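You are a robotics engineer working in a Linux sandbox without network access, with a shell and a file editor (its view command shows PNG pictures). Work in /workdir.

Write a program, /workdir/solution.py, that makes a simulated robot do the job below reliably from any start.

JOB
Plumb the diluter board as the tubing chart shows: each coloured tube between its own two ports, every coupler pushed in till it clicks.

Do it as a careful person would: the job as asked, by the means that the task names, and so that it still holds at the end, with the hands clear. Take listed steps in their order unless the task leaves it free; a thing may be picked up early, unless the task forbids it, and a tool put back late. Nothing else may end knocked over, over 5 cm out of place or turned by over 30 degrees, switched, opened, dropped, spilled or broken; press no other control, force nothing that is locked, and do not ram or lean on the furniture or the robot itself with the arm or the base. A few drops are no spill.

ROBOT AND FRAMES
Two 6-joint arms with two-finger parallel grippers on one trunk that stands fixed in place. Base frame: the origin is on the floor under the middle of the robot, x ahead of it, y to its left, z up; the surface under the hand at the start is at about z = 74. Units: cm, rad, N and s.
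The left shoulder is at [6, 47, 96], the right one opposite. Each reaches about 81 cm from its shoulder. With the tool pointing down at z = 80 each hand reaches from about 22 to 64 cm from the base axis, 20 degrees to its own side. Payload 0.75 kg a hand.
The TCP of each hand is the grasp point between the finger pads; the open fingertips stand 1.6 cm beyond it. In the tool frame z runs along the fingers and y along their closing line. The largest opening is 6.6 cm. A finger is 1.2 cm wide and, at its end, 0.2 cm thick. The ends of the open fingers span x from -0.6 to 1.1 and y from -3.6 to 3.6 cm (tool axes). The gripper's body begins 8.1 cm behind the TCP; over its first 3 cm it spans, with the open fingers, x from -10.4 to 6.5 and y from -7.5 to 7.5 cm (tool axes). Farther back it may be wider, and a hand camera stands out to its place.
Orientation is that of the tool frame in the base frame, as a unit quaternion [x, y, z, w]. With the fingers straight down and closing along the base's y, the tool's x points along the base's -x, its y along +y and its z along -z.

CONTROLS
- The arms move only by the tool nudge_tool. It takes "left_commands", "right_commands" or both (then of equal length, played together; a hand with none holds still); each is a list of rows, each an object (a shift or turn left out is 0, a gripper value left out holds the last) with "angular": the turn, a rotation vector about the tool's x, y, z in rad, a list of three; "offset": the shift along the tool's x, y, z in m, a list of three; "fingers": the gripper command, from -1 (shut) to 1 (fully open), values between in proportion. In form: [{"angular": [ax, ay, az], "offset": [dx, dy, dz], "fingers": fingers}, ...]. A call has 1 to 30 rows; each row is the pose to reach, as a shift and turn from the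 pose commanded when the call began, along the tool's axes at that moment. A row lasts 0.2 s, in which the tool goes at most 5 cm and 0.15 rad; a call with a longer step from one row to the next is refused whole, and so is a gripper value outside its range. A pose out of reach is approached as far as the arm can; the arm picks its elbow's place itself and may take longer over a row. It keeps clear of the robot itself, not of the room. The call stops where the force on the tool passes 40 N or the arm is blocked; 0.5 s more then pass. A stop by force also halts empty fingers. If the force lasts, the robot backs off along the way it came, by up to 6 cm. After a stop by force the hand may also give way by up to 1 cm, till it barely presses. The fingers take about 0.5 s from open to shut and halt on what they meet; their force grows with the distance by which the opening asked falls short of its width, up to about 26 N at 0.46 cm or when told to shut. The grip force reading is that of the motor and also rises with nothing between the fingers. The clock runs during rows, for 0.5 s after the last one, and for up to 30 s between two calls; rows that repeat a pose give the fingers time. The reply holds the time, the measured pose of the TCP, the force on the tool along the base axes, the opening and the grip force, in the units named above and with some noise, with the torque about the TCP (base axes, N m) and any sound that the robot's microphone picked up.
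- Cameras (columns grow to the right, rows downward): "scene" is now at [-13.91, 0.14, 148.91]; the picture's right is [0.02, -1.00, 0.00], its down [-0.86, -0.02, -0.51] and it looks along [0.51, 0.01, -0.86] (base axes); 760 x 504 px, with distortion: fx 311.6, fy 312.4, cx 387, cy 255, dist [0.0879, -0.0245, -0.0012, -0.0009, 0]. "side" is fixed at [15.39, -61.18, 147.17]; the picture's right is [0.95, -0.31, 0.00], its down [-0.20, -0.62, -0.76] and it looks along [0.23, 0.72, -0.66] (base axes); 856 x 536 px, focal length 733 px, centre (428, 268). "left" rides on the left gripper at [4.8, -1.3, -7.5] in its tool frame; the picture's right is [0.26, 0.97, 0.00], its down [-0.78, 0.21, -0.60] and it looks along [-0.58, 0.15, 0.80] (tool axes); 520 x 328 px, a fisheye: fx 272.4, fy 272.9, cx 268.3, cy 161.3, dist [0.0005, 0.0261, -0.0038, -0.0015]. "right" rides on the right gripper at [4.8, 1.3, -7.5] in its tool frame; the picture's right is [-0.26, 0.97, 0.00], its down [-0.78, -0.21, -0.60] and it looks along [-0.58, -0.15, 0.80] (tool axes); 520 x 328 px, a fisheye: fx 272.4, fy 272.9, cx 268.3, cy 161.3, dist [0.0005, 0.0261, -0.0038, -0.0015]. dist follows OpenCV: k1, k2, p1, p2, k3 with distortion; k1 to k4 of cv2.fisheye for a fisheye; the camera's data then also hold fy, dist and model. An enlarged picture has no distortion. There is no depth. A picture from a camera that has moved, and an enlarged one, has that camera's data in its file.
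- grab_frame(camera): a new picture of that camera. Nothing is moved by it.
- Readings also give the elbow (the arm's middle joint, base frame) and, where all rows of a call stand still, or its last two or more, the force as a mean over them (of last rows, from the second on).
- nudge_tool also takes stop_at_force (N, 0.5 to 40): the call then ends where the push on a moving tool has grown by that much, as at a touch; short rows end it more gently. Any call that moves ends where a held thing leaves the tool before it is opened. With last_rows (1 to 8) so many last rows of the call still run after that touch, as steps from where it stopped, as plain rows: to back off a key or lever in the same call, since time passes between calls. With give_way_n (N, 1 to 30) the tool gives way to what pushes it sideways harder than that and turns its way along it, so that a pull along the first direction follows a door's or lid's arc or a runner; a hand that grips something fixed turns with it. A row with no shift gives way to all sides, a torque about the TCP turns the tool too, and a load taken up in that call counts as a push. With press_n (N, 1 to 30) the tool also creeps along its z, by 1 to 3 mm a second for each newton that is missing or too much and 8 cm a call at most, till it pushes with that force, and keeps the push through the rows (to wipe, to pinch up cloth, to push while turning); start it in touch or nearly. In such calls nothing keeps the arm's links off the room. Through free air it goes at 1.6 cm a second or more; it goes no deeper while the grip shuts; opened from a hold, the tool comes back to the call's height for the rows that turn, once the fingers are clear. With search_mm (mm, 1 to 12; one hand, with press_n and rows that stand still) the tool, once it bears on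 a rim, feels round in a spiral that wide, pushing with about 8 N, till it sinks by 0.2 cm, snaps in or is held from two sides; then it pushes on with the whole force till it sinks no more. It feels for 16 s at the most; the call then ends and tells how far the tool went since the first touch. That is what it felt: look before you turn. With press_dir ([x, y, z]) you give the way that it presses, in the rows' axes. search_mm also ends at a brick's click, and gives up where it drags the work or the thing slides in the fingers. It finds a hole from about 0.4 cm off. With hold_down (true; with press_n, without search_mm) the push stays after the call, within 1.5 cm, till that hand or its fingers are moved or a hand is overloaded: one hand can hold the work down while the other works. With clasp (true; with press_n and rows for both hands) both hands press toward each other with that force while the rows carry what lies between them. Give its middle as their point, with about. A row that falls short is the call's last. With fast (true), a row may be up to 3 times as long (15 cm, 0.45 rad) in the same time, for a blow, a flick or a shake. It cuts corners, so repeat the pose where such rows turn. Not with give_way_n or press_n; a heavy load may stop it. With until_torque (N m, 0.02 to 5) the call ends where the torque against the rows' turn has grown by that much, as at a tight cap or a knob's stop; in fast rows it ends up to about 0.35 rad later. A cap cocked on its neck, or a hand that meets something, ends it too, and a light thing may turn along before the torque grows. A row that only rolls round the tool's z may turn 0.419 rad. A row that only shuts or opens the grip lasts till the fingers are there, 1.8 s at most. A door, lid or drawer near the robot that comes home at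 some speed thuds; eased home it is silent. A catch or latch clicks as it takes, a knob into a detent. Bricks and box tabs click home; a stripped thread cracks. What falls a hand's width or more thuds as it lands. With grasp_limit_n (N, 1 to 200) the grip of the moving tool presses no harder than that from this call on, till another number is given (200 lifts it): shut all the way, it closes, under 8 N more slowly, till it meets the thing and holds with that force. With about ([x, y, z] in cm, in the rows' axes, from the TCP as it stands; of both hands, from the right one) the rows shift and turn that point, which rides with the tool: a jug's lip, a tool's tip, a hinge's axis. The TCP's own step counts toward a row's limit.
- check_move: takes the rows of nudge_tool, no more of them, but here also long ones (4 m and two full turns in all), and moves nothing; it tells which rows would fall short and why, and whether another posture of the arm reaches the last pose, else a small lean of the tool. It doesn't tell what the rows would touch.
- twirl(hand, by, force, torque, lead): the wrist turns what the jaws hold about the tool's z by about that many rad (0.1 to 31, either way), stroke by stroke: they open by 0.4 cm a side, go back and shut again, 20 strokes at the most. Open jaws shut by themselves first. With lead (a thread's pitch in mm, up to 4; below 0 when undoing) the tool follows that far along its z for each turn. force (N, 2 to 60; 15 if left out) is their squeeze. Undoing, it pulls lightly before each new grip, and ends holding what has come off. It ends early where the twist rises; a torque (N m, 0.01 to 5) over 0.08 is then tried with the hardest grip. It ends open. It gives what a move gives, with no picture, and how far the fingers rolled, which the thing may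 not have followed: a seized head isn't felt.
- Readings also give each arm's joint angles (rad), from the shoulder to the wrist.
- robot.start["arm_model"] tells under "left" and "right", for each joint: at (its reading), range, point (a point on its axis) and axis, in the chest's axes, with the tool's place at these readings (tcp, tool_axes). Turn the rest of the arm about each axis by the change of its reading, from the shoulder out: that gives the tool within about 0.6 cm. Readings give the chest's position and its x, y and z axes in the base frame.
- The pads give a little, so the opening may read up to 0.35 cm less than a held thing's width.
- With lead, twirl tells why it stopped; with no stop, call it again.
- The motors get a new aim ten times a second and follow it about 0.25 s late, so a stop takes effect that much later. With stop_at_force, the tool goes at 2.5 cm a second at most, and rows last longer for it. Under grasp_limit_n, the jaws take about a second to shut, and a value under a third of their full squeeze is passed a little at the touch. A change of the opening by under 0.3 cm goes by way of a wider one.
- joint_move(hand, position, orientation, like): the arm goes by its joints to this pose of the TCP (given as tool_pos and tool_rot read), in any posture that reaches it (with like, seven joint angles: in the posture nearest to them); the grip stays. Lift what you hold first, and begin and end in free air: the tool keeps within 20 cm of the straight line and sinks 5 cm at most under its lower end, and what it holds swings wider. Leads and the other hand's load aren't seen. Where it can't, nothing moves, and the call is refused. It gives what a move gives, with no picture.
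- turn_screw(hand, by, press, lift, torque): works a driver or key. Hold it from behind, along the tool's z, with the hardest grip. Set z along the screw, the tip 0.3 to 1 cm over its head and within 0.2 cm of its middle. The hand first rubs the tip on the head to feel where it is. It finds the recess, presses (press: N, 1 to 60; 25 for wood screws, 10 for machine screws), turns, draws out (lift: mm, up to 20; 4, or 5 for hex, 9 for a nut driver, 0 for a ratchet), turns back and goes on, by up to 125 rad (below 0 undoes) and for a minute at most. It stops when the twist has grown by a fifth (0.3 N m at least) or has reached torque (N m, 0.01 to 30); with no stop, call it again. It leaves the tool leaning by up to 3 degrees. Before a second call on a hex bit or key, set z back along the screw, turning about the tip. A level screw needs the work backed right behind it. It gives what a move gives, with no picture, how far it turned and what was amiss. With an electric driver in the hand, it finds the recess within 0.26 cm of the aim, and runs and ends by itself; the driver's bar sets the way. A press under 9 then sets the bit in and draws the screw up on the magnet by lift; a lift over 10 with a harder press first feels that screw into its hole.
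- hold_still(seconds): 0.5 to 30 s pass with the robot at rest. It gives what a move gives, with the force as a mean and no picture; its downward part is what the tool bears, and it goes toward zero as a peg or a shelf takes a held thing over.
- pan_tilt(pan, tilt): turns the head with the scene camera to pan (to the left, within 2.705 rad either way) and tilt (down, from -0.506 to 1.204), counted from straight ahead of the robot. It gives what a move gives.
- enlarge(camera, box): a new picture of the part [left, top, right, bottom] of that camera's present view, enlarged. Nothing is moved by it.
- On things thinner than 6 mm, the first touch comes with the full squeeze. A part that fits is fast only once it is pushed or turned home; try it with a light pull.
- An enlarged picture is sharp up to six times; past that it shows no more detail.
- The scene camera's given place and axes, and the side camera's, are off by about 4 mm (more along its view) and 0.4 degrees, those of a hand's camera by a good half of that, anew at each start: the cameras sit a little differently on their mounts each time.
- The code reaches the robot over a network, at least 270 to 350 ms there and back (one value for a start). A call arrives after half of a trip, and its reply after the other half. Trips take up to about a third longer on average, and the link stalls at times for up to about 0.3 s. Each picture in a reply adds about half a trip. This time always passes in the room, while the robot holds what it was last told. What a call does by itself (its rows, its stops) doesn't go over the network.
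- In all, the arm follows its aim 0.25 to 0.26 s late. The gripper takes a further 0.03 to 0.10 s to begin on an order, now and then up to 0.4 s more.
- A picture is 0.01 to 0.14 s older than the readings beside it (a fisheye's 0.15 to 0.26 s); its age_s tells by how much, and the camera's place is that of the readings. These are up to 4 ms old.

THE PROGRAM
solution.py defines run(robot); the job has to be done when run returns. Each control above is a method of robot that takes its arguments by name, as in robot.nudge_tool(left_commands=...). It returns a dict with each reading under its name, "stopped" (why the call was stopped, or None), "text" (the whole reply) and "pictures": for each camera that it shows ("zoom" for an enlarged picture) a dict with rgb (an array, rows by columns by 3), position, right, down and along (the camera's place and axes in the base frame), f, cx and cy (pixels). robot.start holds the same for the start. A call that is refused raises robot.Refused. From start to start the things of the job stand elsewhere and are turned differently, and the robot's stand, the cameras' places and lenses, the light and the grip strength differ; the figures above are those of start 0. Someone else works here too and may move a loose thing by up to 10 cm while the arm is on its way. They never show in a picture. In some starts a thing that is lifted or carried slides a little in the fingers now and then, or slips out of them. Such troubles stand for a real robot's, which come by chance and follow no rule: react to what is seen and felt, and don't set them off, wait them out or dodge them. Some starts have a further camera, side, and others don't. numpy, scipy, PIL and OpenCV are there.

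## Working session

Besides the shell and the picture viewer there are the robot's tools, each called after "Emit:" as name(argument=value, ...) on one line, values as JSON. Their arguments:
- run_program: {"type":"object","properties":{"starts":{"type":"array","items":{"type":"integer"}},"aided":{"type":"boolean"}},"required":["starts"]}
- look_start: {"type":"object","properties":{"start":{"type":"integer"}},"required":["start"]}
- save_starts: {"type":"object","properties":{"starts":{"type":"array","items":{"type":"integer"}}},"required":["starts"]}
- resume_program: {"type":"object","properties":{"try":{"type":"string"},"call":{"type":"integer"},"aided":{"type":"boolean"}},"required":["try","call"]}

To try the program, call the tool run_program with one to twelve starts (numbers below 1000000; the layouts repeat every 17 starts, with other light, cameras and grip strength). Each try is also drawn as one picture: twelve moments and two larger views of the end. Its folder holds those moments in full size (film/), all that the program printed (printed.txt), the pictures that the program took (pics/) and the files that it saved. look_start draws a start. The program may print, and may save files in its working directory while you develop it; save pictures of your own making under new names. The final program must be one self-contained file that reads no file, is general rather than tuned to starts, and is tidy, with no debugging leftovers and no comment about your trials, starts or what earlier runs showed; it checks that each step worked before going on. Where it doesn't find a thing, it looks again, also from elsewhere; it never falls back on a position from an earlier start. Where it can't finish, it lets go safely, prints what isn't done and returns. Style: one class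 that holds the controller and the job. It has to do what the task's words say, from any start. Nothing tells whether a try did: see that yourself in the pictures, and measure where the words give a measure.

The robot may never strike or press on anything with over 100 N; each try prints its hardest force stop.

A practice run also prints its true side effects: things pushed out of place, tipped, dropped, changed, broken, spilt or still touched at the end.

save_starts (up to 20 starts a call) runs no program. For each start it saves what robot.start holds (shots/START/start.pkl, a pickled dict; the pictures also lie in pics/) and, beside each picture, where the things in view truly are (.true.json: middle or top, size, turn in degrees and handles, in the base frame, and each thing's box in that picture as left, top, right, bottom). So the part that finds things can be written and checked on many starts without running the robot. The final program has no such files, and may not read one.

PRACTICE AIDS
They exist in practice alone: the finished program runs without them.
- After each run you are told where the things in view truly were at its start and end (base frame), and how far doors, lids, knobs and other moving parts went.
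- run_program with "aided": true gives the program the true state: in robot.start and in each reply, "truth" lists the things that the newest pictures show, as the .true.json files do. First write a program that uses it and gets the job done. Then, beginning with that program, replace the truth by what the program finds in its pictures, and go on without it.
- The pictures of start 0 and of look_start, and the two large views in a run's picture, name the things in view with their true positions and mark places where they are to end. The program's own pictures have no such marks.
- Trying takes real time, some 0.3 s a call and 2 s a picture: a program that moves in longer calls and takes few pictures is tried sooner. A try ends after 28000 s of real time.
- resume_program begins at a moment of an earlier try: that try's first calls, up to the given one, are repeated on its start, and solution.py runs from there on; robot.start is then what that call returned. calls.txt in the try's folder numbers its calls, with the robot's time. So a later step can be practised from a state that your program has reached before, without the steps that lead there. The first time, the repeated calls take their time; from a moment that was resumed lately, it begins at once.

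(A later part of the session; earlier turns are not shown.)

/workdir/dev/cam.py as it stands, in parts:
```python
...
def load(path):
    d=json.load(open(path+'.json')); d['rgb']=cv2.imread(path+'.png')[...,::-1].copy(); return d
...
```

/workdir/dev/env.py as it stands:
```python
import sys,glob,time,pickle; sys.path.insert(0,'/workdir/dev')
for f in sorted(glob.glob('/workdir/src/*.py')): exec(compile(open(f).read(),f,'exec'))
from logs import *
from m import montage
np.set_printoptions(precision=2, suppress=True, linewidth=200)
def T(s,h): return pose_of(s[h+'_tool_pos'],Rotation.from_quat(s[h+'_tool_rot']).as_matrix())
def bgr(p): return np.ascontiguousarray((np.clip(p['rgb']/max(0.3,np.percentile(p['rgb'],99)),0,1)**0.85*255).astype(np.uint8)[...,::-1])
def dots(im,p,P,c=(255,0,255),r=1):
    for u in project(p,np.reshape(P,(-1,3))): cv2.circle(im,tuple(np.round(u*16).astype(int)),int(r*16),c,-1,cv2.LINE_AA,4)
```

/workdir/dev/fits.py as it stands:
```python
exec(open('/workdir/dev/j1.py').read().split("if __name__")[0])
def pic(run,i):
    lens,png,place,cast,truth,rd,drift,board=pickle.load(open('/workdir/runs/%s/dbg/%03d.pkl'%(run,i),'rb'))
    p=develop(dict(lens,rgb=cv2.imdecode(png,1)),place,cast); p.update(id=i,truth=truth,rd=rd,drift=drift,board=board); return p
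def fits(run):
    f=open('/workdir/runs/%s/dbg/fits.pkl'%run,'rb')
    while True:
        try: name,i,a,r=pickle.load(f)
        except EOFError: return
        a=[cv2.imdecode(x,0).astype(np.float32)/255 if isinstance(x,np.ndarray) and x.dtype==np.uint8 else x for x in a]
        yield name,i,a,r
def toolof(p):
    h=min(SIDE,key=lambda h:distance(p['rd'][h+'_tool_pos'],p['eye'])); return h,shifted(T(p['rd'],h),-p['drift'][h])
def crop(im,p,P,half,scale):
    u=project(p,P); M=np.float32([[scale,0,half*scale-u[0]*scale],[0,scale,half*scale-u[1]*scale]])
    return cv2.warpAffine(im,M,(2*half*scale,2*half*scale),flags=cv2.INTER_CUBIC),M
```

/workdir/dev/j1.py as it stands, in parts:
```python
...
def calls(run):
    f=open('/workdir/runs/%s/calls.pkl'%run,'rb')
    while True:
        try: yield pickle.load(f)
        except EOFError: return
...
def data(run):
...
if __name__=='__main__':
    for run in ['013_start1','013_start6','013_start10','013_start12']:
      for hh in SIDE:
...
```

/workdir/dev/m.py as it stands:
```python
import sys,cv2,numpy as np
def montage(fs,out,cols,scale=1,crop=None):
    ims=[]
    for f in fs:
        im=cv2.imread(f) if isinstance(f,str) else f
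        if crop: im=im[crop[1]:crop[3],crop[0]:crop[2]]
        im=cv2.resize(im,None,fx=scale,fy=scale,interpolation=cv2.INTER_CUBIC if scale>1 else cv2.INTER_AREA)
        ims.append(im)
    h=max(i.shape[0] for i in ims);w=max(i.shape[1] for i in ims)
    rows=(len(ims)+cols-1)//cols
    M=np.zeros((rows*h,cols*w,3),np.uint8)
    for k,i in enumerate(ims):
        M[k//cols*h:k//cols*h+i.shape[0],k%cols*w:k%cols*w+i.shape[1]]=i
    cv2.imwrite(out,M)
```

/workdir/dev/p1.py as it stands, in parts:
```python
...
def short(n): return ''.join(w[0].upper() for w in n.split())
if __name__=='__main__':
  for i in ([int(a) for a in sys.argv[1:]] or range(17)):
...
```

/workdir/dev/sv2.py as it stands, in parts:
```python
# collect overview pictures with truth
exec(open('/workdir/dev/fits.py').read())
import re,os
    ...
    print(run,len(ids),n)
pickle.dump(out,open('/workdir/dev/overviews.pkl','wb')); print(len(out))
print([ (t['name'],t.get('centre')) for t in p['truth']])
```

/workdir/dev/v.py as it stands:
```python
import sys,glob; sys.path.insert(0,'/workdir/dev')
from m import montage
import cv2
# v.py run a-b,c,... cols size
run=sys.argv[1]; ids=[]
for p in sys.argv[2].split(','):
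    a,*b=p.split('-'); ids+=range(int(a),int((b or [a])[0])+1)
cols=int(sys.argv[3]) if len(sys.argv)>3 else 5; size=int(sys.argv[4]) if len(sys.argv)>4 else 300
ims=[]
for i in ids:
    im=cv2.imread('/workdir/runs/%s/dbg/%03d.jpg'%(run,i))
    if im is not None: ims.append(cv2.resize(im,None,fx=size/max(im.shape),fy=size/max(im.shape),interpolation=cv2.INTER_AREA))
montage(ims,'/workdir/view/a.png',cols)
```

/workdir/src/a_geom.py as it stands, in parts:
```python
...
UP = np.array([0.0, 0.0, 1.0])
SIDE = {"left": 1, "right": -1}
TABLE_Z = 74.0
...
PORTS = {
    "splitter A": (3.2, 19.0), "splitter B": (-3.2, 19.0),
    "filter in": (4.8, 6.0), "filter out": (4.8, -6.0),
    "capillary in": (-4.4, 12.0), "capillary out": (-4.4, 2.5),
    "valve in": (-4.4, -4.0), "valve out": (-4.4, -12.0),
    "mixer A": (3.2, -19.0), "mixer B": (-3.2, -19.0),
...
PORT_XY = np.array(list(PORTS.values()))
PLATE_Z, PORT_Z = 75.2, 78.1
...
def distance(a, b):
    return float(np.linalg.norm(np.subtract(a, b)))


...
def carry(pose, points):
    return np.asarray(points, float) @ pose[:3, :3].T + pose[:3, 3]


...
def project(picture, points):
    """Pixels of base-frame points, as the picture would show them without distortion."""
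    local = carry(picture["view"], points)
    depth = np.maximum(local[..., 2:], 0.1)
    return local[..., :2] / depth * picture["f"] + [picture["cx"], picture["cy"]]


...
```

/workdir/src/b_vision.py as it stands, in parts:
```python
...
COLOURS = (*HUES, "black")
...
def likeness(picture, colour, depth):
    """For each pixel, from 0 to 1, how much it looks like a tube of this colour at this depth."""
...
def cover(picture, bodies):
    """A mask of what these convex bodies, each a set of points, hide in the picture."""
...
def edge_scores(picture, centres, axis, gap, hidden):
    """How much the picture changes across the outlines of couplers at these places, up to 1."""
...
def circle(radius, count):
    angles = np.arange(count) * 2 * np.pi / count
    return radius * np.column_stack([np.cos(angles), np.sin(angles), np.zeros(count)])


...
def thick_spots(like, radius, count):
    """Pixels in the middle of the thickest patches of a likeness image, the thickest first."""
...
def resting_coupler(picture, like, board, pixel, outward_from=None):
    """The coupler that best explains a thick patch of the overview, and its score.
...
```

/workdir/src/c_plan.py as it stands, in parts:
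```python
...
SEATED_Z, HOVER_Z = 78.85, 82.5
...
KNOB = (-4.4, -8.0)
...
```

```bash
cd /workdir && cat > dev/sv3.py <<'EOF'
exec(open('/workdir/dev/fits.py').read())
CH={'blue': ['splitter A', 'filter in'], 'green': ['filter out', 'valve in'], 'red': ['splitter B', 'capillary in'], 'yellow': ['mixer B', 'valve out'], 'black': ['mixer A', 'capillary out']}
def state(p):
    B=p['board']; seated={}; loose={c:[] for c in COLOURS}
    for t in p['truth']:
        if 'coupler' not in t['name']: continue
        col=t['name'].split()[0]; c=np.array(t['centre'])
        n=[n for n in PORTS if distance(carry(B,[*PORTS[n],78.75]),c)<1.2]
        if n: seated[n[0]]=col
        else: loose[col].append(c)
    return seated,loose
if __name__=='__main__':
  for run,i in pickle.load(open('/workdir/dev/overviews.pkl','rb')):
    if not run.startswith('015'): continue
    p=pic(run,i); seated,loose=state(p); B=p['board']
    depth = distance(B[:3, 3] + TABLE_Z * UP, p["eye"]) - 6
    table = cover(p, [carry(B, list(itertools.product((-33, 11), (-42, 29), [TABLE_Z])))])
    fittings = cover(p, [carry(B, [*place, z] + circle(1.1, 12)) for place in (*PORT_XY, KNOB) for z in (PORT_Z, 79)])
    for col in sys.argv[1].split(','):
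        if not loose[col]: continue
        an=[carry(B,[*PORTS[n],SEATED_Z]) for n in seated if seated[n]==col]; an=an[0] if an else None
        like=likeness(p,col,depth)*table
        if col=='black': like=like*(1-fittings)
        s=[]
        for px in thick_spots(like, 0.7 * p["f"] / depth, 16):
            (c,a),m=resting_coupler(p,like,B,px,an)
            e=edge_scores(p,c[None],a[None],0.12,np.zeros(like.shape,np.float32))[0]
            d=min(distance(project(p,c),project(p,t)) for t in loose[col])*depth/p['f']
            if m>0.4 or d<1.5: s.append((m,'%s%.2f/%.2f'%('*' if d<1.5 else '',m,e)))
        print(run,i,col,len(loose[col]),' '.join(x for _,x in sorted(s,reverse=True)[:7]))
EOF
python dev/sv3.py black
```

```text
015_start1 7 black 2 *0.71/0.81 *0.65/0.84 0.60/0.57 0.60/0.51 0.57/0.61 0.57/0.60 0.49/0.38
015_start1 15 black 2 *0.70/0.47 *0.67/0.85 0.56/0.59 0.53/0.57 0.50/0.31 0.50/0.37 0.49/0.30
015_start1 23 black 2 *0.69/0.48 *0.67/0.80 0.57/0.59 0.53/0.35 0.51/0.45 0.50/0.37 0.50/0.34
015_start1 33 black 2 *0.70/0.47 *0.67/0.87 0.57/0.61 0.56/0.60 0.50/0.28 0.49/0.32 0.48/0.35
015_start1 42 black 2 *0.70/0.58 *0.69/0.84 0.61/0.48 0.56/0.57 0.56/0.59 0.50/0.40 0.50/0.35
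015_start1 52 black 2 *0.70/0.49 *0.68/0.84 0.59/0.60 0.52/0.50 0.50/0.38 0.50/0.35 0.50/0.39
015_start1 62 black 1 *0.64/0.67 0.59/0.55 0.54/0.48 0.54/0.47 0.53/0.57 0.44/0.34 0.44/0.36
015_start10 7 black 2 *0.83/0.67 *0.79/0.80 0.58/0.53 0.56/0.26 0.51/0.42 0.48/0.33 0.48/0.40
015_start10 18 black 2 *0.83/0.68 *0.79/0.81 0.58/0.55 0.51/0.28 0.50/0.42 0.48/0.34 0.48/0.35
015_start10 41 black 2 *0.82/0.68 *0.79/0.81 0.58/0.54 0.50/0.43 0.49/0.34 0.49/0.34 0.47/0.35
015_start10 58 black 2 *0.82/0.68 *0.79/0.81 0.56/0.26 0.54/0.54 0.50/0.54 0.49/0.33 0.49/0.33
015_start10 82 black 2 *0.82/0.67 *0.79/0.78 0.49/0.40 0.49/0.33 0.48/0.33 0.48/0.41 0.47/0.35
015_start10 97 black 1 *0.74/0.70 0.58/0.56 0.56/0.51 0.56/0.59 0.55/0.52 0.54/0.43 0.50/0.48
015_start10 104 black 1 *0.69/0.65 0.56/0.46 0.56/0.55 0.56/0.59 0.51/0.48 0.49/0.47 0.45/0.19
015_start12 9 black 2 0.80/0.29 *0.72/0.68 *0.67/0.83 0.62/0.59 0.55/0.54 0.50/0.29 0.48/0.35
015_start12 13 black 2 0.79/0.28 *0.73/0.70 *0.67/0.80 0.61/0.57 0.57/0.57 0.49/0.28 0.48/0.36
015_start12 22 black 2 0.75/0.30 *0.72/0.67 *0.66/0.83 0.61/0.58 0.52/0.56 0.52/0.55 0.49/0.34
015_start12 33 black 2 0.79/0.32 *0.72/0.49 *0.67/0.85 0.59/0.58 0.54/0.52 0.50/0.29 0.47/0.36
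015_start12 44 black 2 *0.89/0.76 0.80/0.30 *0.71/0.73 0.60/0.57 0.56/0.56 0.47/0.33 0.47/0.33
015_start12 48 black 2 *0.90/0.76 0.79/0.29 *0.71/0.76 0.60/0.58 0.57/0.54 0.47/0.35 0.47/0.28
015_start12 75 black 2 *0.88/0.73 0.79/0.35 *0.73/0.73 0.61/0.58 0.58/0.53 0.48/0.34 0.47/0.33
015_start12 83 black 2 *0.87/0.80 0.79/0.32 *0.71/0.74 0.51/0.59 0.51/0.58 0.48/0.32 0.47/0.32
015_start12 88 black 2 *0.87/0.78 0.78/0.29 *0.71/0.73 0.62/0.59 0.48/0.34 0.47/0.35 0.46/0.33
015_start12 94 black 2 *0.87/0.77 0.78/0.29 *0.71/0.74 0.63/0.57 0.57/0.47 0.48/0.42 0.47/0.38
015_start12 99 black 2 *0.88/0.78 0.78/0.31 *0.70/0.69 0.59/0.58 0.49/0.50 0.48/0.35 0.47/0.33
015_start12 118 black 2 *0.88/0.72 0.81/0.30 *0.71/0.74 0.57/0.57 0.48/0.33 0.48/0.32 0.47/0.34
015_start12 127 black 2 *0.88/0.74 0.76/0.31 *0.71/0.74 0.59/0.57 0.48/0.34 0.47/0.35 0.46/0.31
015_start12 143 black 2 *0.87/0.75 0.80/0.28 *0.71/0.67 0.59/0.57 0.47/0.34 0.47/0.28 0.47/0.35
015_start12 149 black 2 *0.89/0.76 0.80/0.30 *0.71/0.72 0.60/0.54 0.48/0.35 0.47/0.42 0.47/0.33
015_start12 156 black 2 *0.87/0.77 0.79/0.30 *0.71/0.71 0.56/0.55 0.47/0.33 0.47/0.28 0.47/0.33
015_start12 166 black 2 *0.89/0.76 0.77/0.29 *0.71/0.73 0.58/0.53 0.47/0.32 0.47/0.33 0.47/0.59
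015_start6 7 black 2 *0.94/0.79 *0.66/0.60 0.51/0.49 0.51/0.52 0.48/0.35 0.45/0.54 0.44/0.24
015_start6 17 black 2 *0.95/0.79 *0.64/0.60 0.60/0.53 0.51/0.51 0.50/0.48 0.49/0.33 0.48/0.44
015_start6 32 black 2 *0.94/0.79 *0.65/0.60 0.52/0.48 0.51/0.48 0.48/0.32 0.45/0.54 0.44/0.25
015_start6 42 black 2 *0.95/0.80 *0.66/0.60 0.60/0.43 0.52/0.51 0.51/0.48 0.49/0.34 0.45/0.54
015_start6 53 black 2 *0.95/0.80 *0.65/0.60 0.50/0.48 0.50/0.34 0.45/0.54 0.44/0.25 0.43/0.23
015_start6 57 black 2 *0.82/0.78 *0.77/0.59 0.49/0.35 0.48/0.48 0.47/0.37 0.47/0.36 0.47/0.31
015_start6 66 black 1 0.71/0.60 *0.67/0.77 0.53/0.43 0.51/0.53 0.49/0.38 0.47/0.43 0.47/0.55
015_start6 75 black 1 0.70/0.60 *0.67/0.74 0.54/0.52 0.52/0.48 0.51/0.57 0.49/0.37 0.47/0.42
015_start6 87 black 1 *0.74/0.54 0.66/0.48 0.54/0.47 0.49/0.39 0.49/0.40 0.48/0.43 0.42/0.30
015_start6 96 black 1 *0.74/0.65 0.68/0.48 0.54/0.46 0.52/0.55 0.49/0.40 0.48/0.43 0.42/0.31
015_start6 100 black 1 *0.74/0.55 0.66/0.59 0.61/0.34 0.50/0.38 0.49/0.39 0.49/0.43 0.48/0.32
015_start6 110 black 1 0.71/0.60 0.66/0.56 0.65/0.57 0.59/0.52 0.53/0.56 0.52/0.39 0.48/0.42
```

```bash
cd /workdir && cat > dev/sv4.py <<'EOF'
exec(open('/workdir/dev/sv3.py').read().split("if __name__")[0])
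ims=[]
for a in sys.argv[2:]:
    run,i=a.split(':'); p=pic(run,int(i)); B=p['board']; depth = distance(B[:3, 3] + TABLE_Z * UP, p["eye"]) - 6
    table = cover(p, [carry(B, list(itertools.product((-33, 11), (-42, 29), [TABLE_Z])))])
    l=likeness(p,sys.argv[1],depth)*table
    ims+= [cv2.resize(x[100:,:900],None,fx=0.8,fy=0.8,interpolation=cv2.INTER_AREA) for x in (bgr(p),np.dstack([(l*255).astype(np.uint8)]*3))]
montage(ims,'/workdir/view/a.png',2)
EOF
python dev/sv4.py black 015_start1:15 015_start6:7 015_start6:110
```

```text
(no output)
```

View /workdir/view/a.png

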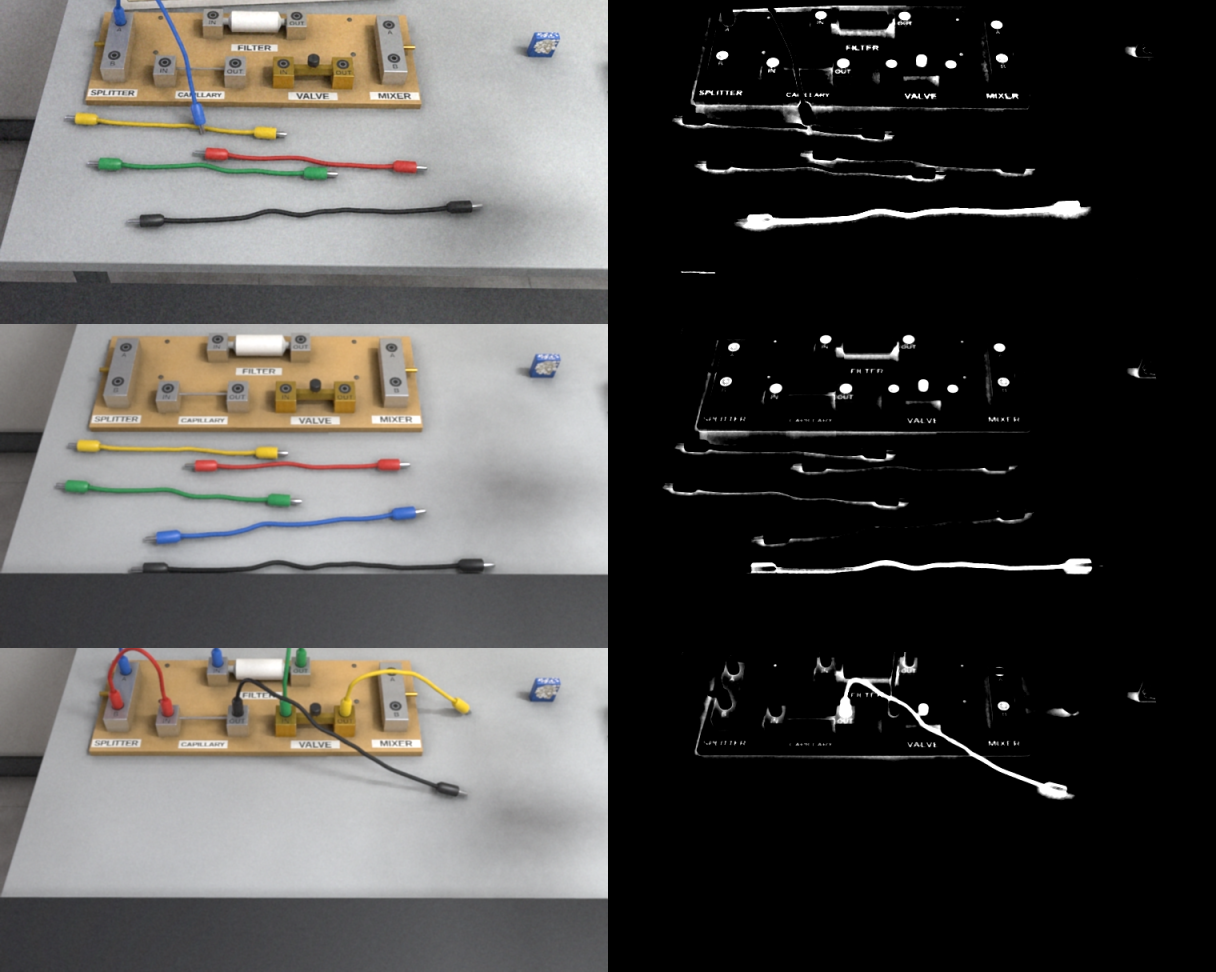

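```bash
cd /workdir && cat > dev/sv5.py <<'EOF'
exec(open('/workdir/dev/sv3.py').read().split("if __name__")[0])
ims=[]
for a in sys.argv[1:]:
    run,i=a.split(':'); p=pic(run,int(i)); B=p['board']; depth = distance(B[:3, 3] + TABLE_Z * UP, p["eye"]) - 6
    hue, saturation, value = cv2.split(p["hsv"])
    span = 2 * int(2.2 * p["f"] / depth) + 1
    around = cv2.morphologyEx(cv2.medianBlur(value, 5), cv2.MORPH_CLOSE, np.ones((span, span), np.uint8))
    r=value/(around+0.01)
    col=cv2.applyColorMap((np.clip((r-0.2)/0.6,0,1)*255).astype(np.uint8),cv2.COLORMAP_JET)
    ims+= [x[250:680,120:920] for x in (bgr(p),col)]
montage(ims,'/workdir/view/a.png',2)
EOF
python dev/sv5.py 015_start1:15 015_start6:7 015_start10:97
```

```text
(no output)
```

View /workdir/view/a.png

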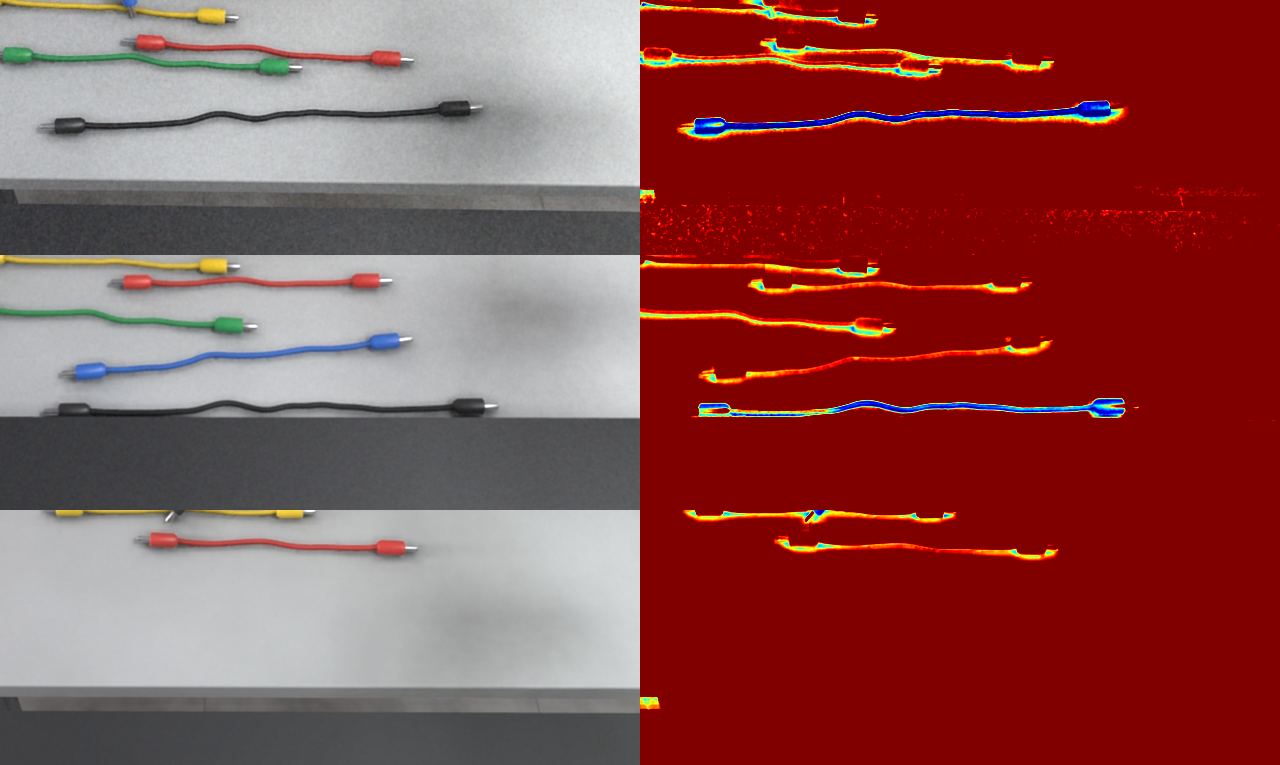

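```bash
cd /workdir && python dev/s.py 015_start12 250 302 | cut -c1-190; python dev/s.py 015_start1 125 150 | cut -c1-190
```

```text
===== 015_start12
250.0 #105 drive l 6 to [36.80 16.31 75.35] err [-0.13 -0.06 0.11] dq (0, -2, -1, 7, 5, -10) w 2.75 F (-5, 0, 15) 
252.1 #106 drive l 6 to [36.80 16.31 75.35] err [0.06 0.01 0.13] dq (-1, -1, -2, 1, 3, 2) w 2.75 F (-1, -6, 16) 
254.1 #107 drive l 6 to [36.80 16.31 75.35] err [0.05 0.00 0.14] dq (1, -2, 0, -4, 2, 0) w 2.75 F (-1, -5, 17) 
256.3 #108 drive l 6 to [36.80 16.31 75.35] err [0.17 -0.13 0.15] dq (-1, -2, -4, -2, -1, 2) w 2.72 F (-1, -6, 17) 
256.3 #109 fit_coupler pic37 green at [36.77 17.94 74.40] d [-0.01 -0.02 0.02] ax [-0.05 1.00 0.09] deg 0.33 m 1.00 0.88
259.1 #110 drive l 6 to [36.79 16.29 75.36] err [0.17 -0.11 0.13] dq (-1, -3, -2, -2, -4, -3) w 2.69 F (2, -8, 16) 
261.1 #111 drive l 6 to [36.79 16.29 75.36] err [0.16 -0.10 0.12] dq (-2, -2, -4, 1, -2, -3) w 2.66 F (4, -11, 18) 
263.2 #112 drive l 6 to [36.79 16.29 75.36] err [-0.05 -0.11 0.13] dq (2, -1, -4, 2, 5, 6) w 2.69 F (2, -7, 20) 
265.2 #113 drive l 6 to [36.79 16.29 75.36] err [-0.05 -0.13 0.12] dq (5, -1, -2, -6, 3, -3) w 2.69 F (3, -10, 22) 
265.2 #114 fit_coupler pic38 green at [36.78 17.94 74.41] d [0.02 -0.00 0.01] ax [-0.05 1.00 0.08] deg 0.18 m 1.00 0.88
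267.4 #115 grip l 0 -> 1.28 32.70
267.4 #115 < pick True 
267.4 #115 > deliver left green [36.96 -9.10 74.74]
273.3 #116 drive l 25 to [51.09 -0.18 84.18] err [0.85 1.78 -1.99] dq (-29, 15, 39, 46, -25, -54) w 1.28 F (-7, 5, 3) 
273.3 #116 > plug left green valve in
273.3 #116 > line_up left green valve in [51.50 -2.50 78.10] 3.00
273.3 #117 fit_coupler pic39 green at [52.16 0.64 80.42] d [-0.01 0.15 -0.08] ax [-0.00 -0.00 -1.00] deg 0.87 m 0.67 0.89
273.3 #117 fit_port pic39 d [1.03 2.13 1.48] n [-0.08 0.20 0.98] m 0.65 0.58
273.3 #117 SIGHT held [0.74 0.03 1.89] a50.3 y0.3
275.6 #118 drive l 1 to [51.74 2.58 81.90] err [0.13 -0.02 -0.19] dq (-2, 9, -10, -2, 4, 7) w 1.28 F (9, -6, -5) 
275.6 #119 fit_coupler pic40 green at [52.15 1.43 79.86] d [0.07 -0.17 -0.08] ax [-0.02 0.04 -1.00] deg 2.62 m 0.67 0.92
275.6 #119 fit_port pic40 d [0.92 3.15 1.00] n [-0.06 0.19 0.98] m 0.52 0.58
275.6 #119 SIGHT held [0.69 0.06 2.08] a52.9 y-0.0
277.3 #120 drive l 1 to [51.67 3.55 81.41] err [-0.36 -0.56 0.22] dq (9, 0, -2, 13, 2, -11) w 1.28 F (8, -8, -5) 
277.3 #121 fit_coupler pic41 green at [51.54 1.96 79.87] d [-0.05 0.13 0.08] ax [0.03 -0.15 -0.99] deg 11.01 m 0.66 0.86
277.3 #121 fit_port pic41 d [0.34 3.52 0.93] n [-0.05 0.20 0.98] m 0.51 0.56
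277.3 #121 SIGHT held [0.71 0.04 1.92] a42.0 y0.9
279.1 #122 drive l 1 to [51.12 3.97 81.33] err [-0.67 -0.87 0.51] dq (18, -8, 2, 7, -2, -1) w 1.28 F (8, -11, -4) 
279.1 #123 fit_coupler pic42 green at [50.71 1.91 79.99] d [0.04 -0.14 -0.09] ax [-0.04 0.09 -1.00] deg 14.95 m 0.67 0.86
279.1 #123 fit_port pic42 d [1.18 2.37 2.12] n [-0.03 -0.03 1.00] m 0.53 0.44
279.1 #123 SIGHT held [0.69 0.05 2.10] a56.8 y-0.8
281.1 #124 drive l 1 to [50.27 4.08 81.54] err [-0.43 -0.67 0.35] dq (12, -2, -6, 3, 5, -1) w 1.28 F (8, -13, -3) 
281.1 #125 fit_coupler pic43 green at [50.18 1.82 79.97] d [0.09 -0.39 -0.09] ax [-0.02 0.02 -1.00] deg 3.53 m 0.73 0.70
281.1 #125 fit_port pic43 d [-0.21 3.00 -0.12] n [-0.03 -0.04 1.00] m 0.57 0.36
281.1 #125 SIGHT held [0.52 0.08 2.46] a53.3 y-0.7
282.9 #126 drive l 1 to [49.68 4.39 81.59] err [-0.13 -0.09 0.14] dq (3, -5, 4, 2, -2, 3) w 1.28 F (6, -11, -2) 
282.9 #126 < line_up None 
282.9 #126 < plug False 
282.9 #126 < deliver False 
282.9 #126 > put_down left green [36.96 -9.10 74.74]
292.7 #127 drive l 29 to [32.86 17.62 76.81] err [1.07 1.55 -0.19] dq (-40, 3, 11, -11, 1, 8) w 1.28 F (-4, 5, 8) 
292.7 #127 < put_down None 
292.7 #127 > let_go left
294.8 #128 grip l 2.70 -> 2.66 0.00
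296.6 #129 drive l 5 to [34.09 16.72 80.78] err [-0.01 0.17 -0.40] dq (-1, 11, -2, -2, 2, 2) w 2.66 F (1, 0, -4) 
296.6 #129 < let_go None 
===== 015_start1
127.2 #52 drive l 6 to [59.80 6.23 83.38] err [-0.10 -0.12 0.03] dq (2, -4, 9, -7, -8, -1) w 1.32 F (-2, 1, 2) 
127.2 #53 fit_coupler pic20 blue at [60.35 6.17 81.75] d [0.01 0.00 0.00] ax [-0.00 0.03 -1.00] deg 0.25 m 0.80 0.92
127.2 #53 fit_port pic20 d [-0.00 -0.02 0.03] n [-0.00 -0.02 1.00] m 0.96 1.00
127.2 #53 SIGHT tip-port(fwd,left,up) [-0.09 -0.09 1.20] tilt [-0.08 0.21] held [0.87 0.02 1.56] a50.6 y0.4
130.1 #54 drive l 6 to [59.79 6.22 82.81] err [-0.01 0.04 0.14] dq (0, -5, 8, -10, -4, 8) w 1.32 F (1, -1, 2) 
132.2 #55 drive l 6 to [59.79 6.22 82.81] err [0.03 0.08 -0.09] dq (-1, 3, -3, 2, 4, -1) w 1.32 F (-2, 0, 2) 
134.2 #56 drive l 6 to [59.79 6.22 82.81] err [-0.06 -0.04 -0.10] dq (1, 4, -8, 14, 6, -15) w 1.32 F (-2, 0, 1) 
136.5 #57 drive l 6 to [59.79 6.22 82.81] err [0.10 0.07 -0.01] dq (-3, 0, 1, -1, -5, -4) w 1.32 F (2, -3, 1) 
136.5 #58 fit_coupler pic21 blue at [60.52 6.34 81.14] d [-0.02 -0.00 0.00] ax [0.01 0.02 -1.00] deg 0.49 m 0.78 0.78
136.5 #58 fit_port pic21 d [0.00 0.02 -0.01] n [0.00 -0.02 1.00] m 0.96 1.00
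136.5 #58 SIGHT tip-port(fwd,left,up) [0.10 0.05 0.60] tilt [0.60 -0.07] held [0.88 0.02 1.54] a50.1 y0.2
139.3 #59 drive l 6 to [59.83 6.24 82.80] err [-0.11 0.08 0.07] dq (1, -5, 8, -3, 2, 8) w 1.32 F (0, 0, 2) 
141.4 #60 drive l 6 to [59.83 6.24 82.80] err [0.11 -0.11 0.18] dq (-1, -1, -2, -1, -6, 2) w 1.32 F (1, 0, 1) 
143.5 #61 drive l 6 to [59.83 6.24 82.80] err [-0.10 -0.01 -0.07] dq (2, 1, 1, -2, 4, 5) w 1.32 F (1, -2, 2) 
145.6 #62 drive l 6 to [59.83 6.24 82.80] err [-0.01 0.00 -0.00] dq (-1, -1, 0, 5, -1, -10) w 1.32 F (1, -1, 2) 
145.6 #63 fit_coupler pic22 blue at [60.52 6.29 81.02] d [0.09 0.00 -0.11] ax [-0.25 0.01 -0.97] deg 14.15 m 0.80 0.73
145.6 #63 fit_port pic22 d [-0.01 -0.04 0.00] n [0.00 -0.02 1.00] m 0.95 0.98
145.6 #63 SIGHT tip-port(fwd,left,up) [-0.43 0.02 0.55] tilt [-14.10 -0.53] held [0.90 0.03 1.68] a64.3 y-0.5
145.6 #63 < line_up None 
145.6 #63 < plug False 
145.6 #63 < deliver False 
145.6 #63 > put_down left blue [63.05 14.50 97.96]
```

```bash
cd /workdir && python dev/v.py 015_start12 37-44 4 380
```

```text
(no output)
```

View /workdir/view/a.png

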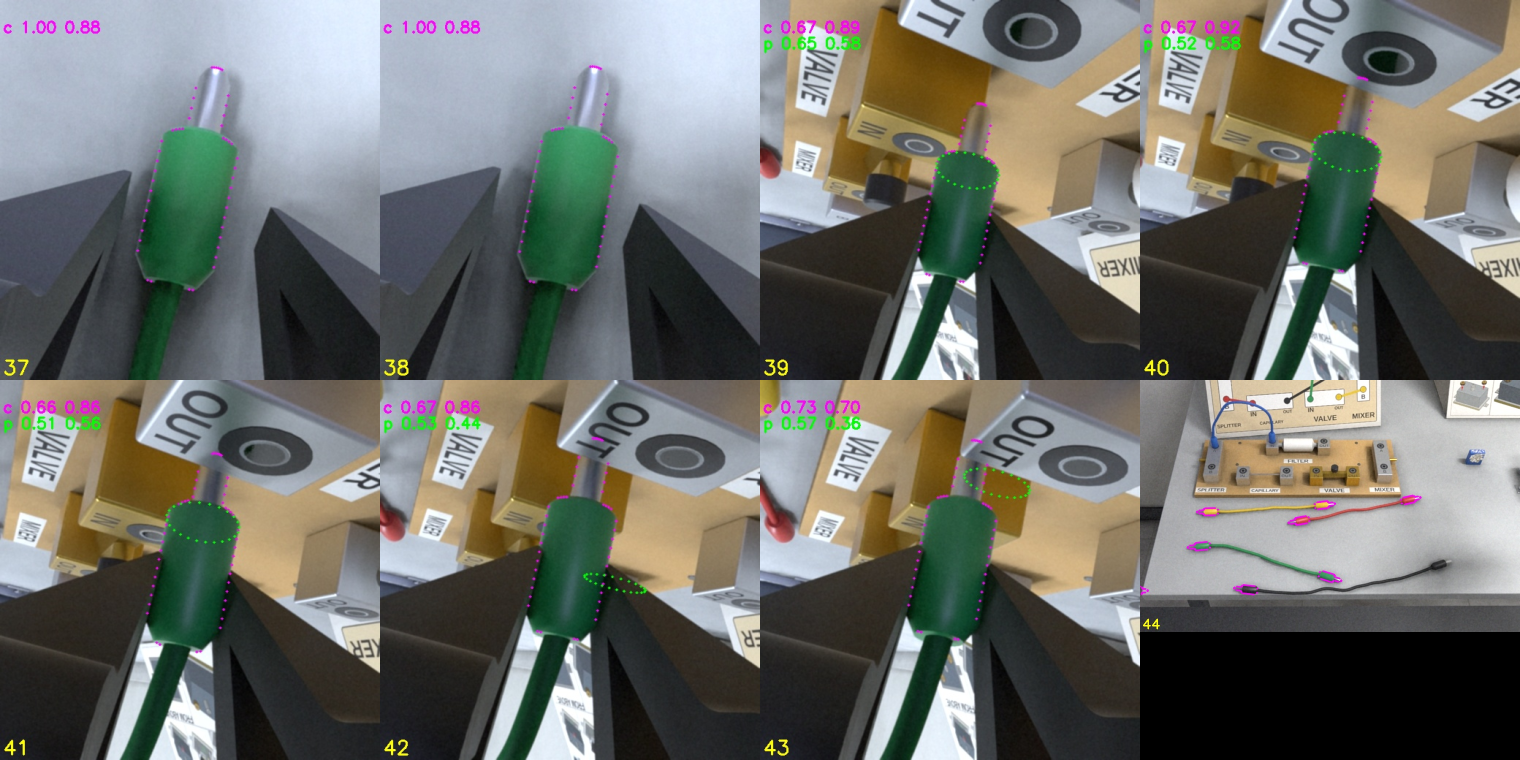

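```bash
cd /workdir && python dev/s.py 015_start12 375 545 'SIGHT|push|!!|line_up|pick' | cut -c1-175; python dev/s.py 015_start12 755.5 850 | cut -c1-175 | tail -32
```

```text
===== 015_start12
379.0 #159 > line_up right green valve in [51.50 -2.50 78.10] 3.00
379.0 #160 SIGHT tip-port(fwd,left,up) [0.94 0.13 0.03] tilt [4.04 0.46] held [0.57 -0.02 1.86] a47.3 y0.4
384.0 #163 SIGHT tip-port(fwd,left,up) [-0.01 0.11 1.37] tilt [-1.82 0.17] held [0.58 -0.01 1.83] a50.4 y0.4
388.8 #166 SIGHT tip-port(fwd,left,up) [-0.10 0.00 0.53] tilt [0.14 0.18] held [0.59 -0.02 1.82] a49.9 y0.8
393.6 #169 SIGHT tip-port(fwd,left,up) [0.05 0.02 0.59] tilt [-0.35 0.51] held [0.59 -0.02 1.82] a49.9 y0.7
393.6 #169 < line_up ([50.84 -4.79 79.05], [0.02 0.01 1.00]) 
396.8 #170 push r 8 to [50.73 -5.69 82.29] err [0.03 0.12 0.71] dq (0, -12, 2, 6, 5, 1) w 1.28 F (-5, -4, 13) 
396.8 #171 SIGHT tip-port(fwd,left,up) [0.21 0.01 0.21] tilt [0.95 -0.05] held [0.59 -0.01 1.81] a49.3 y0.5
399.1 #172 push r 4 to [50.77 -5.57 83.30] err [-0.03 0.06 0.66] dq (0, -12, -1, -10, 8, 4) w 1.28 F (-1, 0, -5) 
400.3 #173 > line_up right green valve in [50.84 -4.76 79.07] 0.80
400.3 #174 SIGHT tip-port(fwd,left,up) [0.38 -0.03 1.35] tilt [0.97 -0.43] held [0.59 -0.02 1.81] a50.0 y0.7
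403.0 #176 SIGHT tip-port(fwd,left,up) [-0.11 0.04 1.11] tilt [-0.53 -0.05] held [0.59 -0.02 1.82] a50.3 y0.5
412.1 #181 SIGHT tip-port(fwd,left,up) [-0.09 0.03 0.36] tilt [0.07 0.07] held [0.59 -0.02 1.81] a50.0 y0.7
421.0 #186 SIGHT tip-port(fwd,left,up) [0.01 -0.00 0.66] tilt [-0.18 0.17] held [0.59 -0.02 1.82] a50.1 y0.5
421.0 #186 < line_up ([50.82 -4.82 79.10], [0.02 0.01 1.00]) 
424.1 #187 push r 8 to [50.71 -5.77 82.34] err [0.12 0.17 0.66] dq (0, -9, -3, 6, 3, 8) w 1.28 F (-3, -2, 12) 
424.1 #188 SIGHT held [0.59 -0.02 1.81] a49.2 y0.5
426.5 #189 push r 4 to [50.84 -5.60 83.30] err [0.03 0.16 0.91] dq (2, -16, 0, -3, 2, 5) w 1.28 F (4, 2, -4) 
427.5 #190 > line_up right green valve in [50.82 -4.82 79.10] 0.80
427.5 #191 SIGHT tip-port(fwd,left,up) [0.68 -0.19 1.46] tilt [-5.07 0.84] held [0.59 -0.02 1.81] a50.2 y0.5
434.3 #195 SIGHT tip-port(fwd,left,up) [0.06 -0.12 1.84] tilt [1.80 -0.35] held [0.60 -0.02 1.79] a49.9 y0.6
443.2 #200 SIGHT tip-port(fwd,left,up) [0.03 -0.06 1.08] tilt [3.34 -1.48] held [0.59 -0.02 1.81] a49.3 y0.3
452.2 #205 SIGHT tip-port(fwd,left,up) [0.27 -0.05 1.03] tilt [1.64 -0.40] held [0.61 -0.01 1.69] a47.2 y-0.4
461.1 #210 SIGHT tip-port(fwd,left,up) [0.05 0.03 1.32] tilt [8.43 -2.43] held [0.59 -0.03 1.66] a44.4 y-1.2
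470.3 #214 < line_up ([50.79 -4.79 78.03], [0.05 0.04 1.00]) 
473.2 #215 push r 10 to [51.01 -5.23 81.24] err [-0.55 0.46 -0.80] dq (12, 13, 2, 7, -9, -23) w 1.25 F (6, 5, 35) 
473.2 #216 SIGHT held [0.59 -0.03 1.66] a44.4 y-1.2
473.2 #216 > push_home right [50.79 -4.79 78.03] [0.05 0.04 1.00]
475.6 #217 !! stopped in row 4 (right hand): the force on the tool passed its limit at 45 N (the readings are from after the stop) 
475.6 #217 push r 5 to [50.46 -4.77 80.44] err [-0.01 0.03 -0.03] dq (0, 1, 1, 6, -1, -14) w 1.25 F (0, 0, 0) STOPPED
480.9 #218 push r 22 to [50.45 -4.74 80.41] err [-0.02 -0.00 0.01] dq (-1, -2, 9, 20, -5, -22) w 1.25 F (5, 6, 20) 
483.9 #219 !! stopped in row 11 (right hand): the force on the tool passed its limit at 43 N (the readings are from after the stop) 
483.9 #219 push r 22 to [50.43 -4.74 80.42] err [-0.01 0.02 -0.01] dq (-2, 1, 4, 18, 0, -20) w 1.25 F (0, 1, 1) STOPPED
483.9 #219 < push_home False 
485.5 #220 push r 4 to [50.43 -4.71 80.71] err [0.24 0.13 0.80] dq (0, -12, -2, -2, -1, -1) w 1.25 F (3, 2, -4) 
486.5 #221 > line_up right green valve in [50.79 -4.79 78.03] 0.80
486.5 #222 SIGHT tip-port(fwd,left,up) [1.00 0.37 0.50] tilt [-1.15 -1.16] held [0.59 -0.03 1.66] a44.4 y-1.2
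491.7 #225 SIGHT tip-port(fwd,left,up) [0.16 -0.06 0.90] tilt [-2.23 1.11] held [0.59 -0.03 1.66] a44.4 y-1.2
496.8 #228 SIGHT held [0.59 -0.03 1.66] a44.4 y-1.2
498.8 #230 SIGHT tip-port(fwd,left,up) [3.09 0.39 0.05] tilt [3.29 -0.62] held [0.59 -0.03 1.66] a44.4 y-1.2
504.2 #233 SIGHT tip-port(fwd,left,up) [0.15 0.04 0.65] tilt [0.05 0.15] held [0.59 -0.03 1.66] a44.4 y-1.2
513.3 #237 < line_up ([50.76 -9.51 78.14], [0.03 0.03 1.00]) 
515.8 #238 push r 8 to [50.78 -10.15 81.36] err [-0.07 -0.26 -0.46] dq (-4, 6, 4, 1, 0, 0) w 1.25 F (-2, 0, 1) 
515.8 #239 SIGHT tip-port(fwd,left,up) [-0.35 0.02 -0.98] tilt [-0.43 0.11] held [0.59 -0.03 1.66] a44.4 y-1.2
515.8 #239 > push_home right [50.78 -9.42 78.14] [0.03 0.03 1.00]
518.7 #240 push r 6 to [50.70 -10.42 80.68] err [-0.34 -0.28 -0.98] dq (-3, 14, 9, 11, 1, -5) w 1.25 F (5, 2, 18) 
524.0 #241 push r 22 to [50.36 -10.70 79.70] err [-0.01 -0.01 0.01] dq (-3, 1, 4, 19, 3, -19) w 1.25 F (7, 4, 26) 
528.9 #242 !! stopped in row 21 (right hand): the force on the tool passed its limit at 40 N (the readings are from after the stop) 
528.9 #242 push r 22 to [50.35 -10.71 79.71] err [-0.03 0.01 -0.01] dq (-2, 1, 5, 19, 1, -16) w 1.25 F (-1, 0, 3) STOPPED
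528.9 #242 < push_home False 
530.6 #243 push r 4 to [50.33 -10.69 80.00] err [0.20 0.15 0.63] dq (0, -9, -3, 3, 1, -4) w 1.25 F (1, 1, -4) 
===== 015_start12
831.0 #335 drive l 27 to [40.64 0.40 81.77] err [0.11 0.43 -1.08] dq (-2, 20, -3, -11, 3, -1) w 4.99 F (-7, 10, 0) 
831.0 #336 fit_coupler pic107 red at [40.27 1.27 74.64] d [-0.24 0.19 -0.10] ax [-0.24 0.97 0.07] deg 4.87 m 0.98 0.86
831.0 #336 < approach (PLAN 10.1 l a90 -15,-0>-23,18 h108, ([40.27 1.27 74.64], [-0.24 0.97 0.07])) 
831.0 #336 > pick left red PLAN 10.1 l a90 -15,-0>-23,18 h108 ([40.27 1.27 74.64], [-0.24 0.97 0.07])
834.2 #337 drive l 8 to [40.48 0.42 77.81] err [0.01 0.17 -0.32] dq (-2, 7, -2, 0, 3, 0) w 2.69 F (-5, 6, 2) 
834.2 #338 fit_coupler pic108 red at [40.43 1.18 74.40] d [0.16 -0.09 -0.24] ax [-0.24 0.97 0.07] deg 0.17 m 0.95 0.88
837.2 #339 drive l 7 to [40.62 0.44 75.38] err [-0.18 -0.11 0.20] dq (2, -8, 10, 4, -3, -5) w 2.72 F (4, -6, 9) 
839.2 #340 drive l 6 to [40.62 0.44 75.38] err [0.01 -0.23 0.22] dq (2, 1, -10, 0, 2, 4) w 2.72 F (4, -7, 9) 
841.3 #341 drive l 6 to [40.62 0.44 75.38] err [0.11 -0.02 0.22] dq (-1, -5, 2, -1, -2, 1) w 2.72 F (-2, 0, 11) 
843.4 #342 drive l 6 to [40.62 0.44 75.38] err [-0.12 -0.08 0.21] dq (2, 1, -9, 3, 11, -3) w 2.72 F (0, 1, 11) 
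843.4 #343 fit_coupler pic109 red at [40.48 1.17 74.51] d [0.04 -0.01 0.11] ax [-0.25 0.96 0.09] deg 1.47 m 0.93 0.92
843.4 #343 < pick False 
843.4 #343 > let_go left
845.0 #344 grip l 2.70 -> 2.75 1.50
846.9 #345 drive l 5 to [40.57 0.08 80.58] err [0.25 0.45 -0.89] dq (-7, 14, 3, -2, -3, 9) w 2.69 F (0, 0, -3) 
846.9 #345 < let_go None 
```

```bash
cd /workdir && cat > dev/j5.py <<'EOF'
exec(open('/workdir/dev/j1.py').read().split("if __name__")[0])
import collections
txt=collections.Counter()
import re
for run in ['015_start1','015_start6','015_start10','015_start12','013_start1','013_start6','013_start10','013_start12']:
    for c,k,r in calls(run):
        if r['stopped'] or 'reach' in r['text']: txt[re.sub(r'[\d.]+','N',' | '.join(l for l in r['text'].split('\n') if 'reach' in l or 'stopp' in l))[:300]]+=1
    if run[:3]=='013': continue
    for hh in SIDE:
        D=[d for d in data(run) if d[2]=='move' and d[1]==hh]
        L=np.array([d[6] for d in D])*1e3; big=np.array([np.abs(d[5]).max()>0.3 for d in D])
        print(run,hh,len(D),all(d[3] for d in D),'\n  p5',np.percentile(L,5,axis=0).round(),'med',np.median(L,0).round(),'p95',np.percentile(L,95,axis=0).round(),'\n  long: p5',np.percentile(L[big],5,axis=0).round(),'med',np.median(L[big],0).round(),'p95',np.percentile(L[big],95,axis=0).round())
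for t,n in txt.items(): print(n,t)
EOF
python dev/j5.py
```

```text
015_start1 left 182 True 
  p5 [ -7. -17.  -7. -21. -15. -11.] med [-3.  3.  3. -7. -5.  5.] p95 [ 6. 11. 22. 10.  6. 20.] 
  long: p5 [ -5. -13. -12. -19.  -9.  -5.] med [ 1.  2. -0. -9. -0.  5.] p95 [12. 11. 11.  2.  7. 20.]
015_start1 right 115 True 
  p5 [ -7.  -8.  -9. -19. -11. -14.] med [-1.  6. -1. -7. -5.  3.] p95 [ 6. 11. 13.  9.  8. 14.] 
  long: p5 [ -6.  -7. -18. -18. -11.  -6.] med [  1.   5.  -4. -10.   0.   6.] p95 [11. 10.  6.  2. 12. 17.]
015_start6 left 233 True 
  p5 [ -5. -14.  -8. -18. -12. -10.] med [-1.  4.  2. -4. -5.  2.] p95 [ 9. 13. 17.  9.  4. 17.] 
  long: p5 [ -5. -10.  -9. -20. -11.  -8.] med [ 3.  4. -1. -8. -0.  6.] p95 [21. 14.  9.  6.  9. 21.]
015_start6 right 71 True 
  p5 [ -5. -18. -10. -21. -14. -11.] med [-0.  6. -2. -5. -6. -1.] p95 [ 9. 17.  9.  4.  3. 12.] 
  long: p5 [ -2. -17. -12. -20. -14.  -9.] med [  2.  -3.  -1. -12.  -3.   9.] p95 [10. 13.  4.  4.  8. 18.]
015_start10 left 239 True 
  p5 [-11. -24.  -6. -17. -20. -17.] med [-5.  2.  4. -3. -8.  1.] p95 [ 1. 20. 23. 19.  5. 17.] 
  long: p5 [ -6.  -8.  -8. -15. -13. -12.] med [-1.  1.  1. -6. -3.  1.] p95 [ 9.  8.  9. 15.  7. 15.]
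015_start10 right 260 True 
  p5 [ -8. -27.  -6. -18. -14. -10.] med [-3. -0.  6. -6. -7.  2.] p95 [ 3. 10. 20.  4.  3. 15.] 
  long: p5 [ -7. -13. -10. -20. -15.  -5.] med [ -0.   0.   0. -12.  -3.   7.] p95 [13. 11. 21.  1.  8. 17.]
015_start12 left 201 True 
  p5 [-12. -29.  -5. -14. -22.  -8.] med [-0.  3.  4.  2. -8.  3.] p95 [ 4. 25. 27. 15.  3. 20.] 
  long: p5 [ -6.  -9.  -7. -11. -12.  -8.] med [ 0.  3.  0.  0. -3. -1.] p95 [ 5. 11.  9. 10.  5. 13.]
015_start12 right 187 True 
  p5 [ -5. -20. -11. -25. -15. -13.] med [ 1.  9.  2. -1. -2. -1.] p95 [ 9. 54. 26. 10. 10. 16.] 
  long: p5 [ -3.  -7. -15. -19. -15. -10.] med [ 2.  9. -6. -2.  2.  1.] p95 [13. 21. 13. 14. 12. 17.]
3 stopped in row N (right hand): the force on the tool passed its limit at N N (the readings are from after the stop); the commanded pose is now the measured one
4 stopped in row N (right hand): it sank and bears again, or is held from two sides; the commanded pose is now the measured one
4 left hand out of reach, approached as far as the arm can: row N (row N: joint N at its end (N is at the shoulder); short by N cm and N rad)
18 stopped in row N (left hand): it sank and bears again, or is held from two sides; the commanded pose is now the measured one
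5 stopped in row N (left hand): the force on the tool passed its limit at N N (the readings are from after the stop); the commanded pose is now the measured one
1 left hand out of reach, approached as far as the arm can: row N, N, N, N, N, N, N (row N: joint N at its end (N is at the shoulder); short by N cm and N rad)
```

```bash
cd /workdir && python dev/v.py 015_start12 53-74 6 260; python dev/s.py 015_start12 375 545 'fit_port' | cut -c1-175
```

```text
===== 015_start12
379.0 #160 fit_port pic53 d [-0.69 -2.24 1.02] n [0.02 -0.00 1.00] m 0.74 0.83
384.0 #163 fit_port pic54 d [0.02 -0.14 -0.12] n [0.03 0.02 1.00] m 0.65 0.88
388.8 #166 fit_port pic55 d [-0.02 0.11 0.07] n [0.03 0.01 1.00] m 0.65 0.77
393.6 #169 fit_port pic56 d [0.03 -0.01 -0.01] n [0.02 0.01 1.00] m 0.66 0.77
396.8 #171 fit_port pic57 d [0.00 0.03 0.02] n [0.03 0.01 1.00] m 0.72 0.77
400.3 #174 fit_port pic58 d [-0.05 -0.05 -0.04] n [0.02 0.01 1.00] m 0.67 0.81
403.0 #176 fit_port pic59 d [0.01 -0.02 0.02] n [0.02 0.01 1.00] m 0.70 0.81
412.1 #181 fit_port pic60 d [0.02 0.01 0.08] n [0.03 0.01 1.00] m 0.69 0.75
421.0 #186 fit_port pic61 d [-0.01 0.00 -0.03] n [0.02 0.01 1.00] m 0.67 0.80
424.1 #188 fit_port pic62 d [0.12 0.28 -0.22] n [0.03 -0.12 0.99] m 0.69 0.59
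427.5 #191 fit_port pic63 d [-0.08 -0.10 -0.08] n [-0.01 -0.09 1.00] m 0.68 0.74
434.3 #195 fit_port pic64 d [-0.14 -0.04 -0.57] n [-0.00 -0.07 1.00] m 0.66 0.63
443.2 #200 fit_port pic65 d [0.09 0.10 -0.11] n [0.02 -0.03 1.00] m 0.67 0.66
452.2 #205 fit_port pic66 d [0.04 -0.14 -0.03] n [0.01 -0.04 1.00] m 0.66 0.64
461.1 #210 fit_port pic67 d [0.06 0.22 -0.28] n [0.05 0.04 1.00] m 0.69 0.67
473.2 #216 fit_port pic68 d [0.18 -0.33 0.03] n [0.02 0.00 1.00] m 0.63 0.59
486.5 #222 fit_port pic69 d [0.09 -0.32 -0.04] n [0.03 0.00 1.00] m 0.66 0.69
491.7 #225 fit_port pic70 d [-0.08 -0.15 0.16] n [0.01 -0.04 1.00] m 0.72 0.62
496.8 #228 fit_port pic71 d [-0.10 -0.12 0.27] n [-0.02 -0.12 0.99] m 0.69 0.59
498.8 #230 fit_port pic72 d [-0.04 -4.14 0.04] n [0.03 0.03 1.00] m 0.72 1.00
504.2 #233 fit_port pic73 d [-0.00 -0.12 -0.05] n [0.03 0.03 1.00] m 0.85 1.00
515.8 #239 fit_port pic74 d [0.02 0.08 0.00] n [0.03 0.02 1.00] m 0.81 1.00
```

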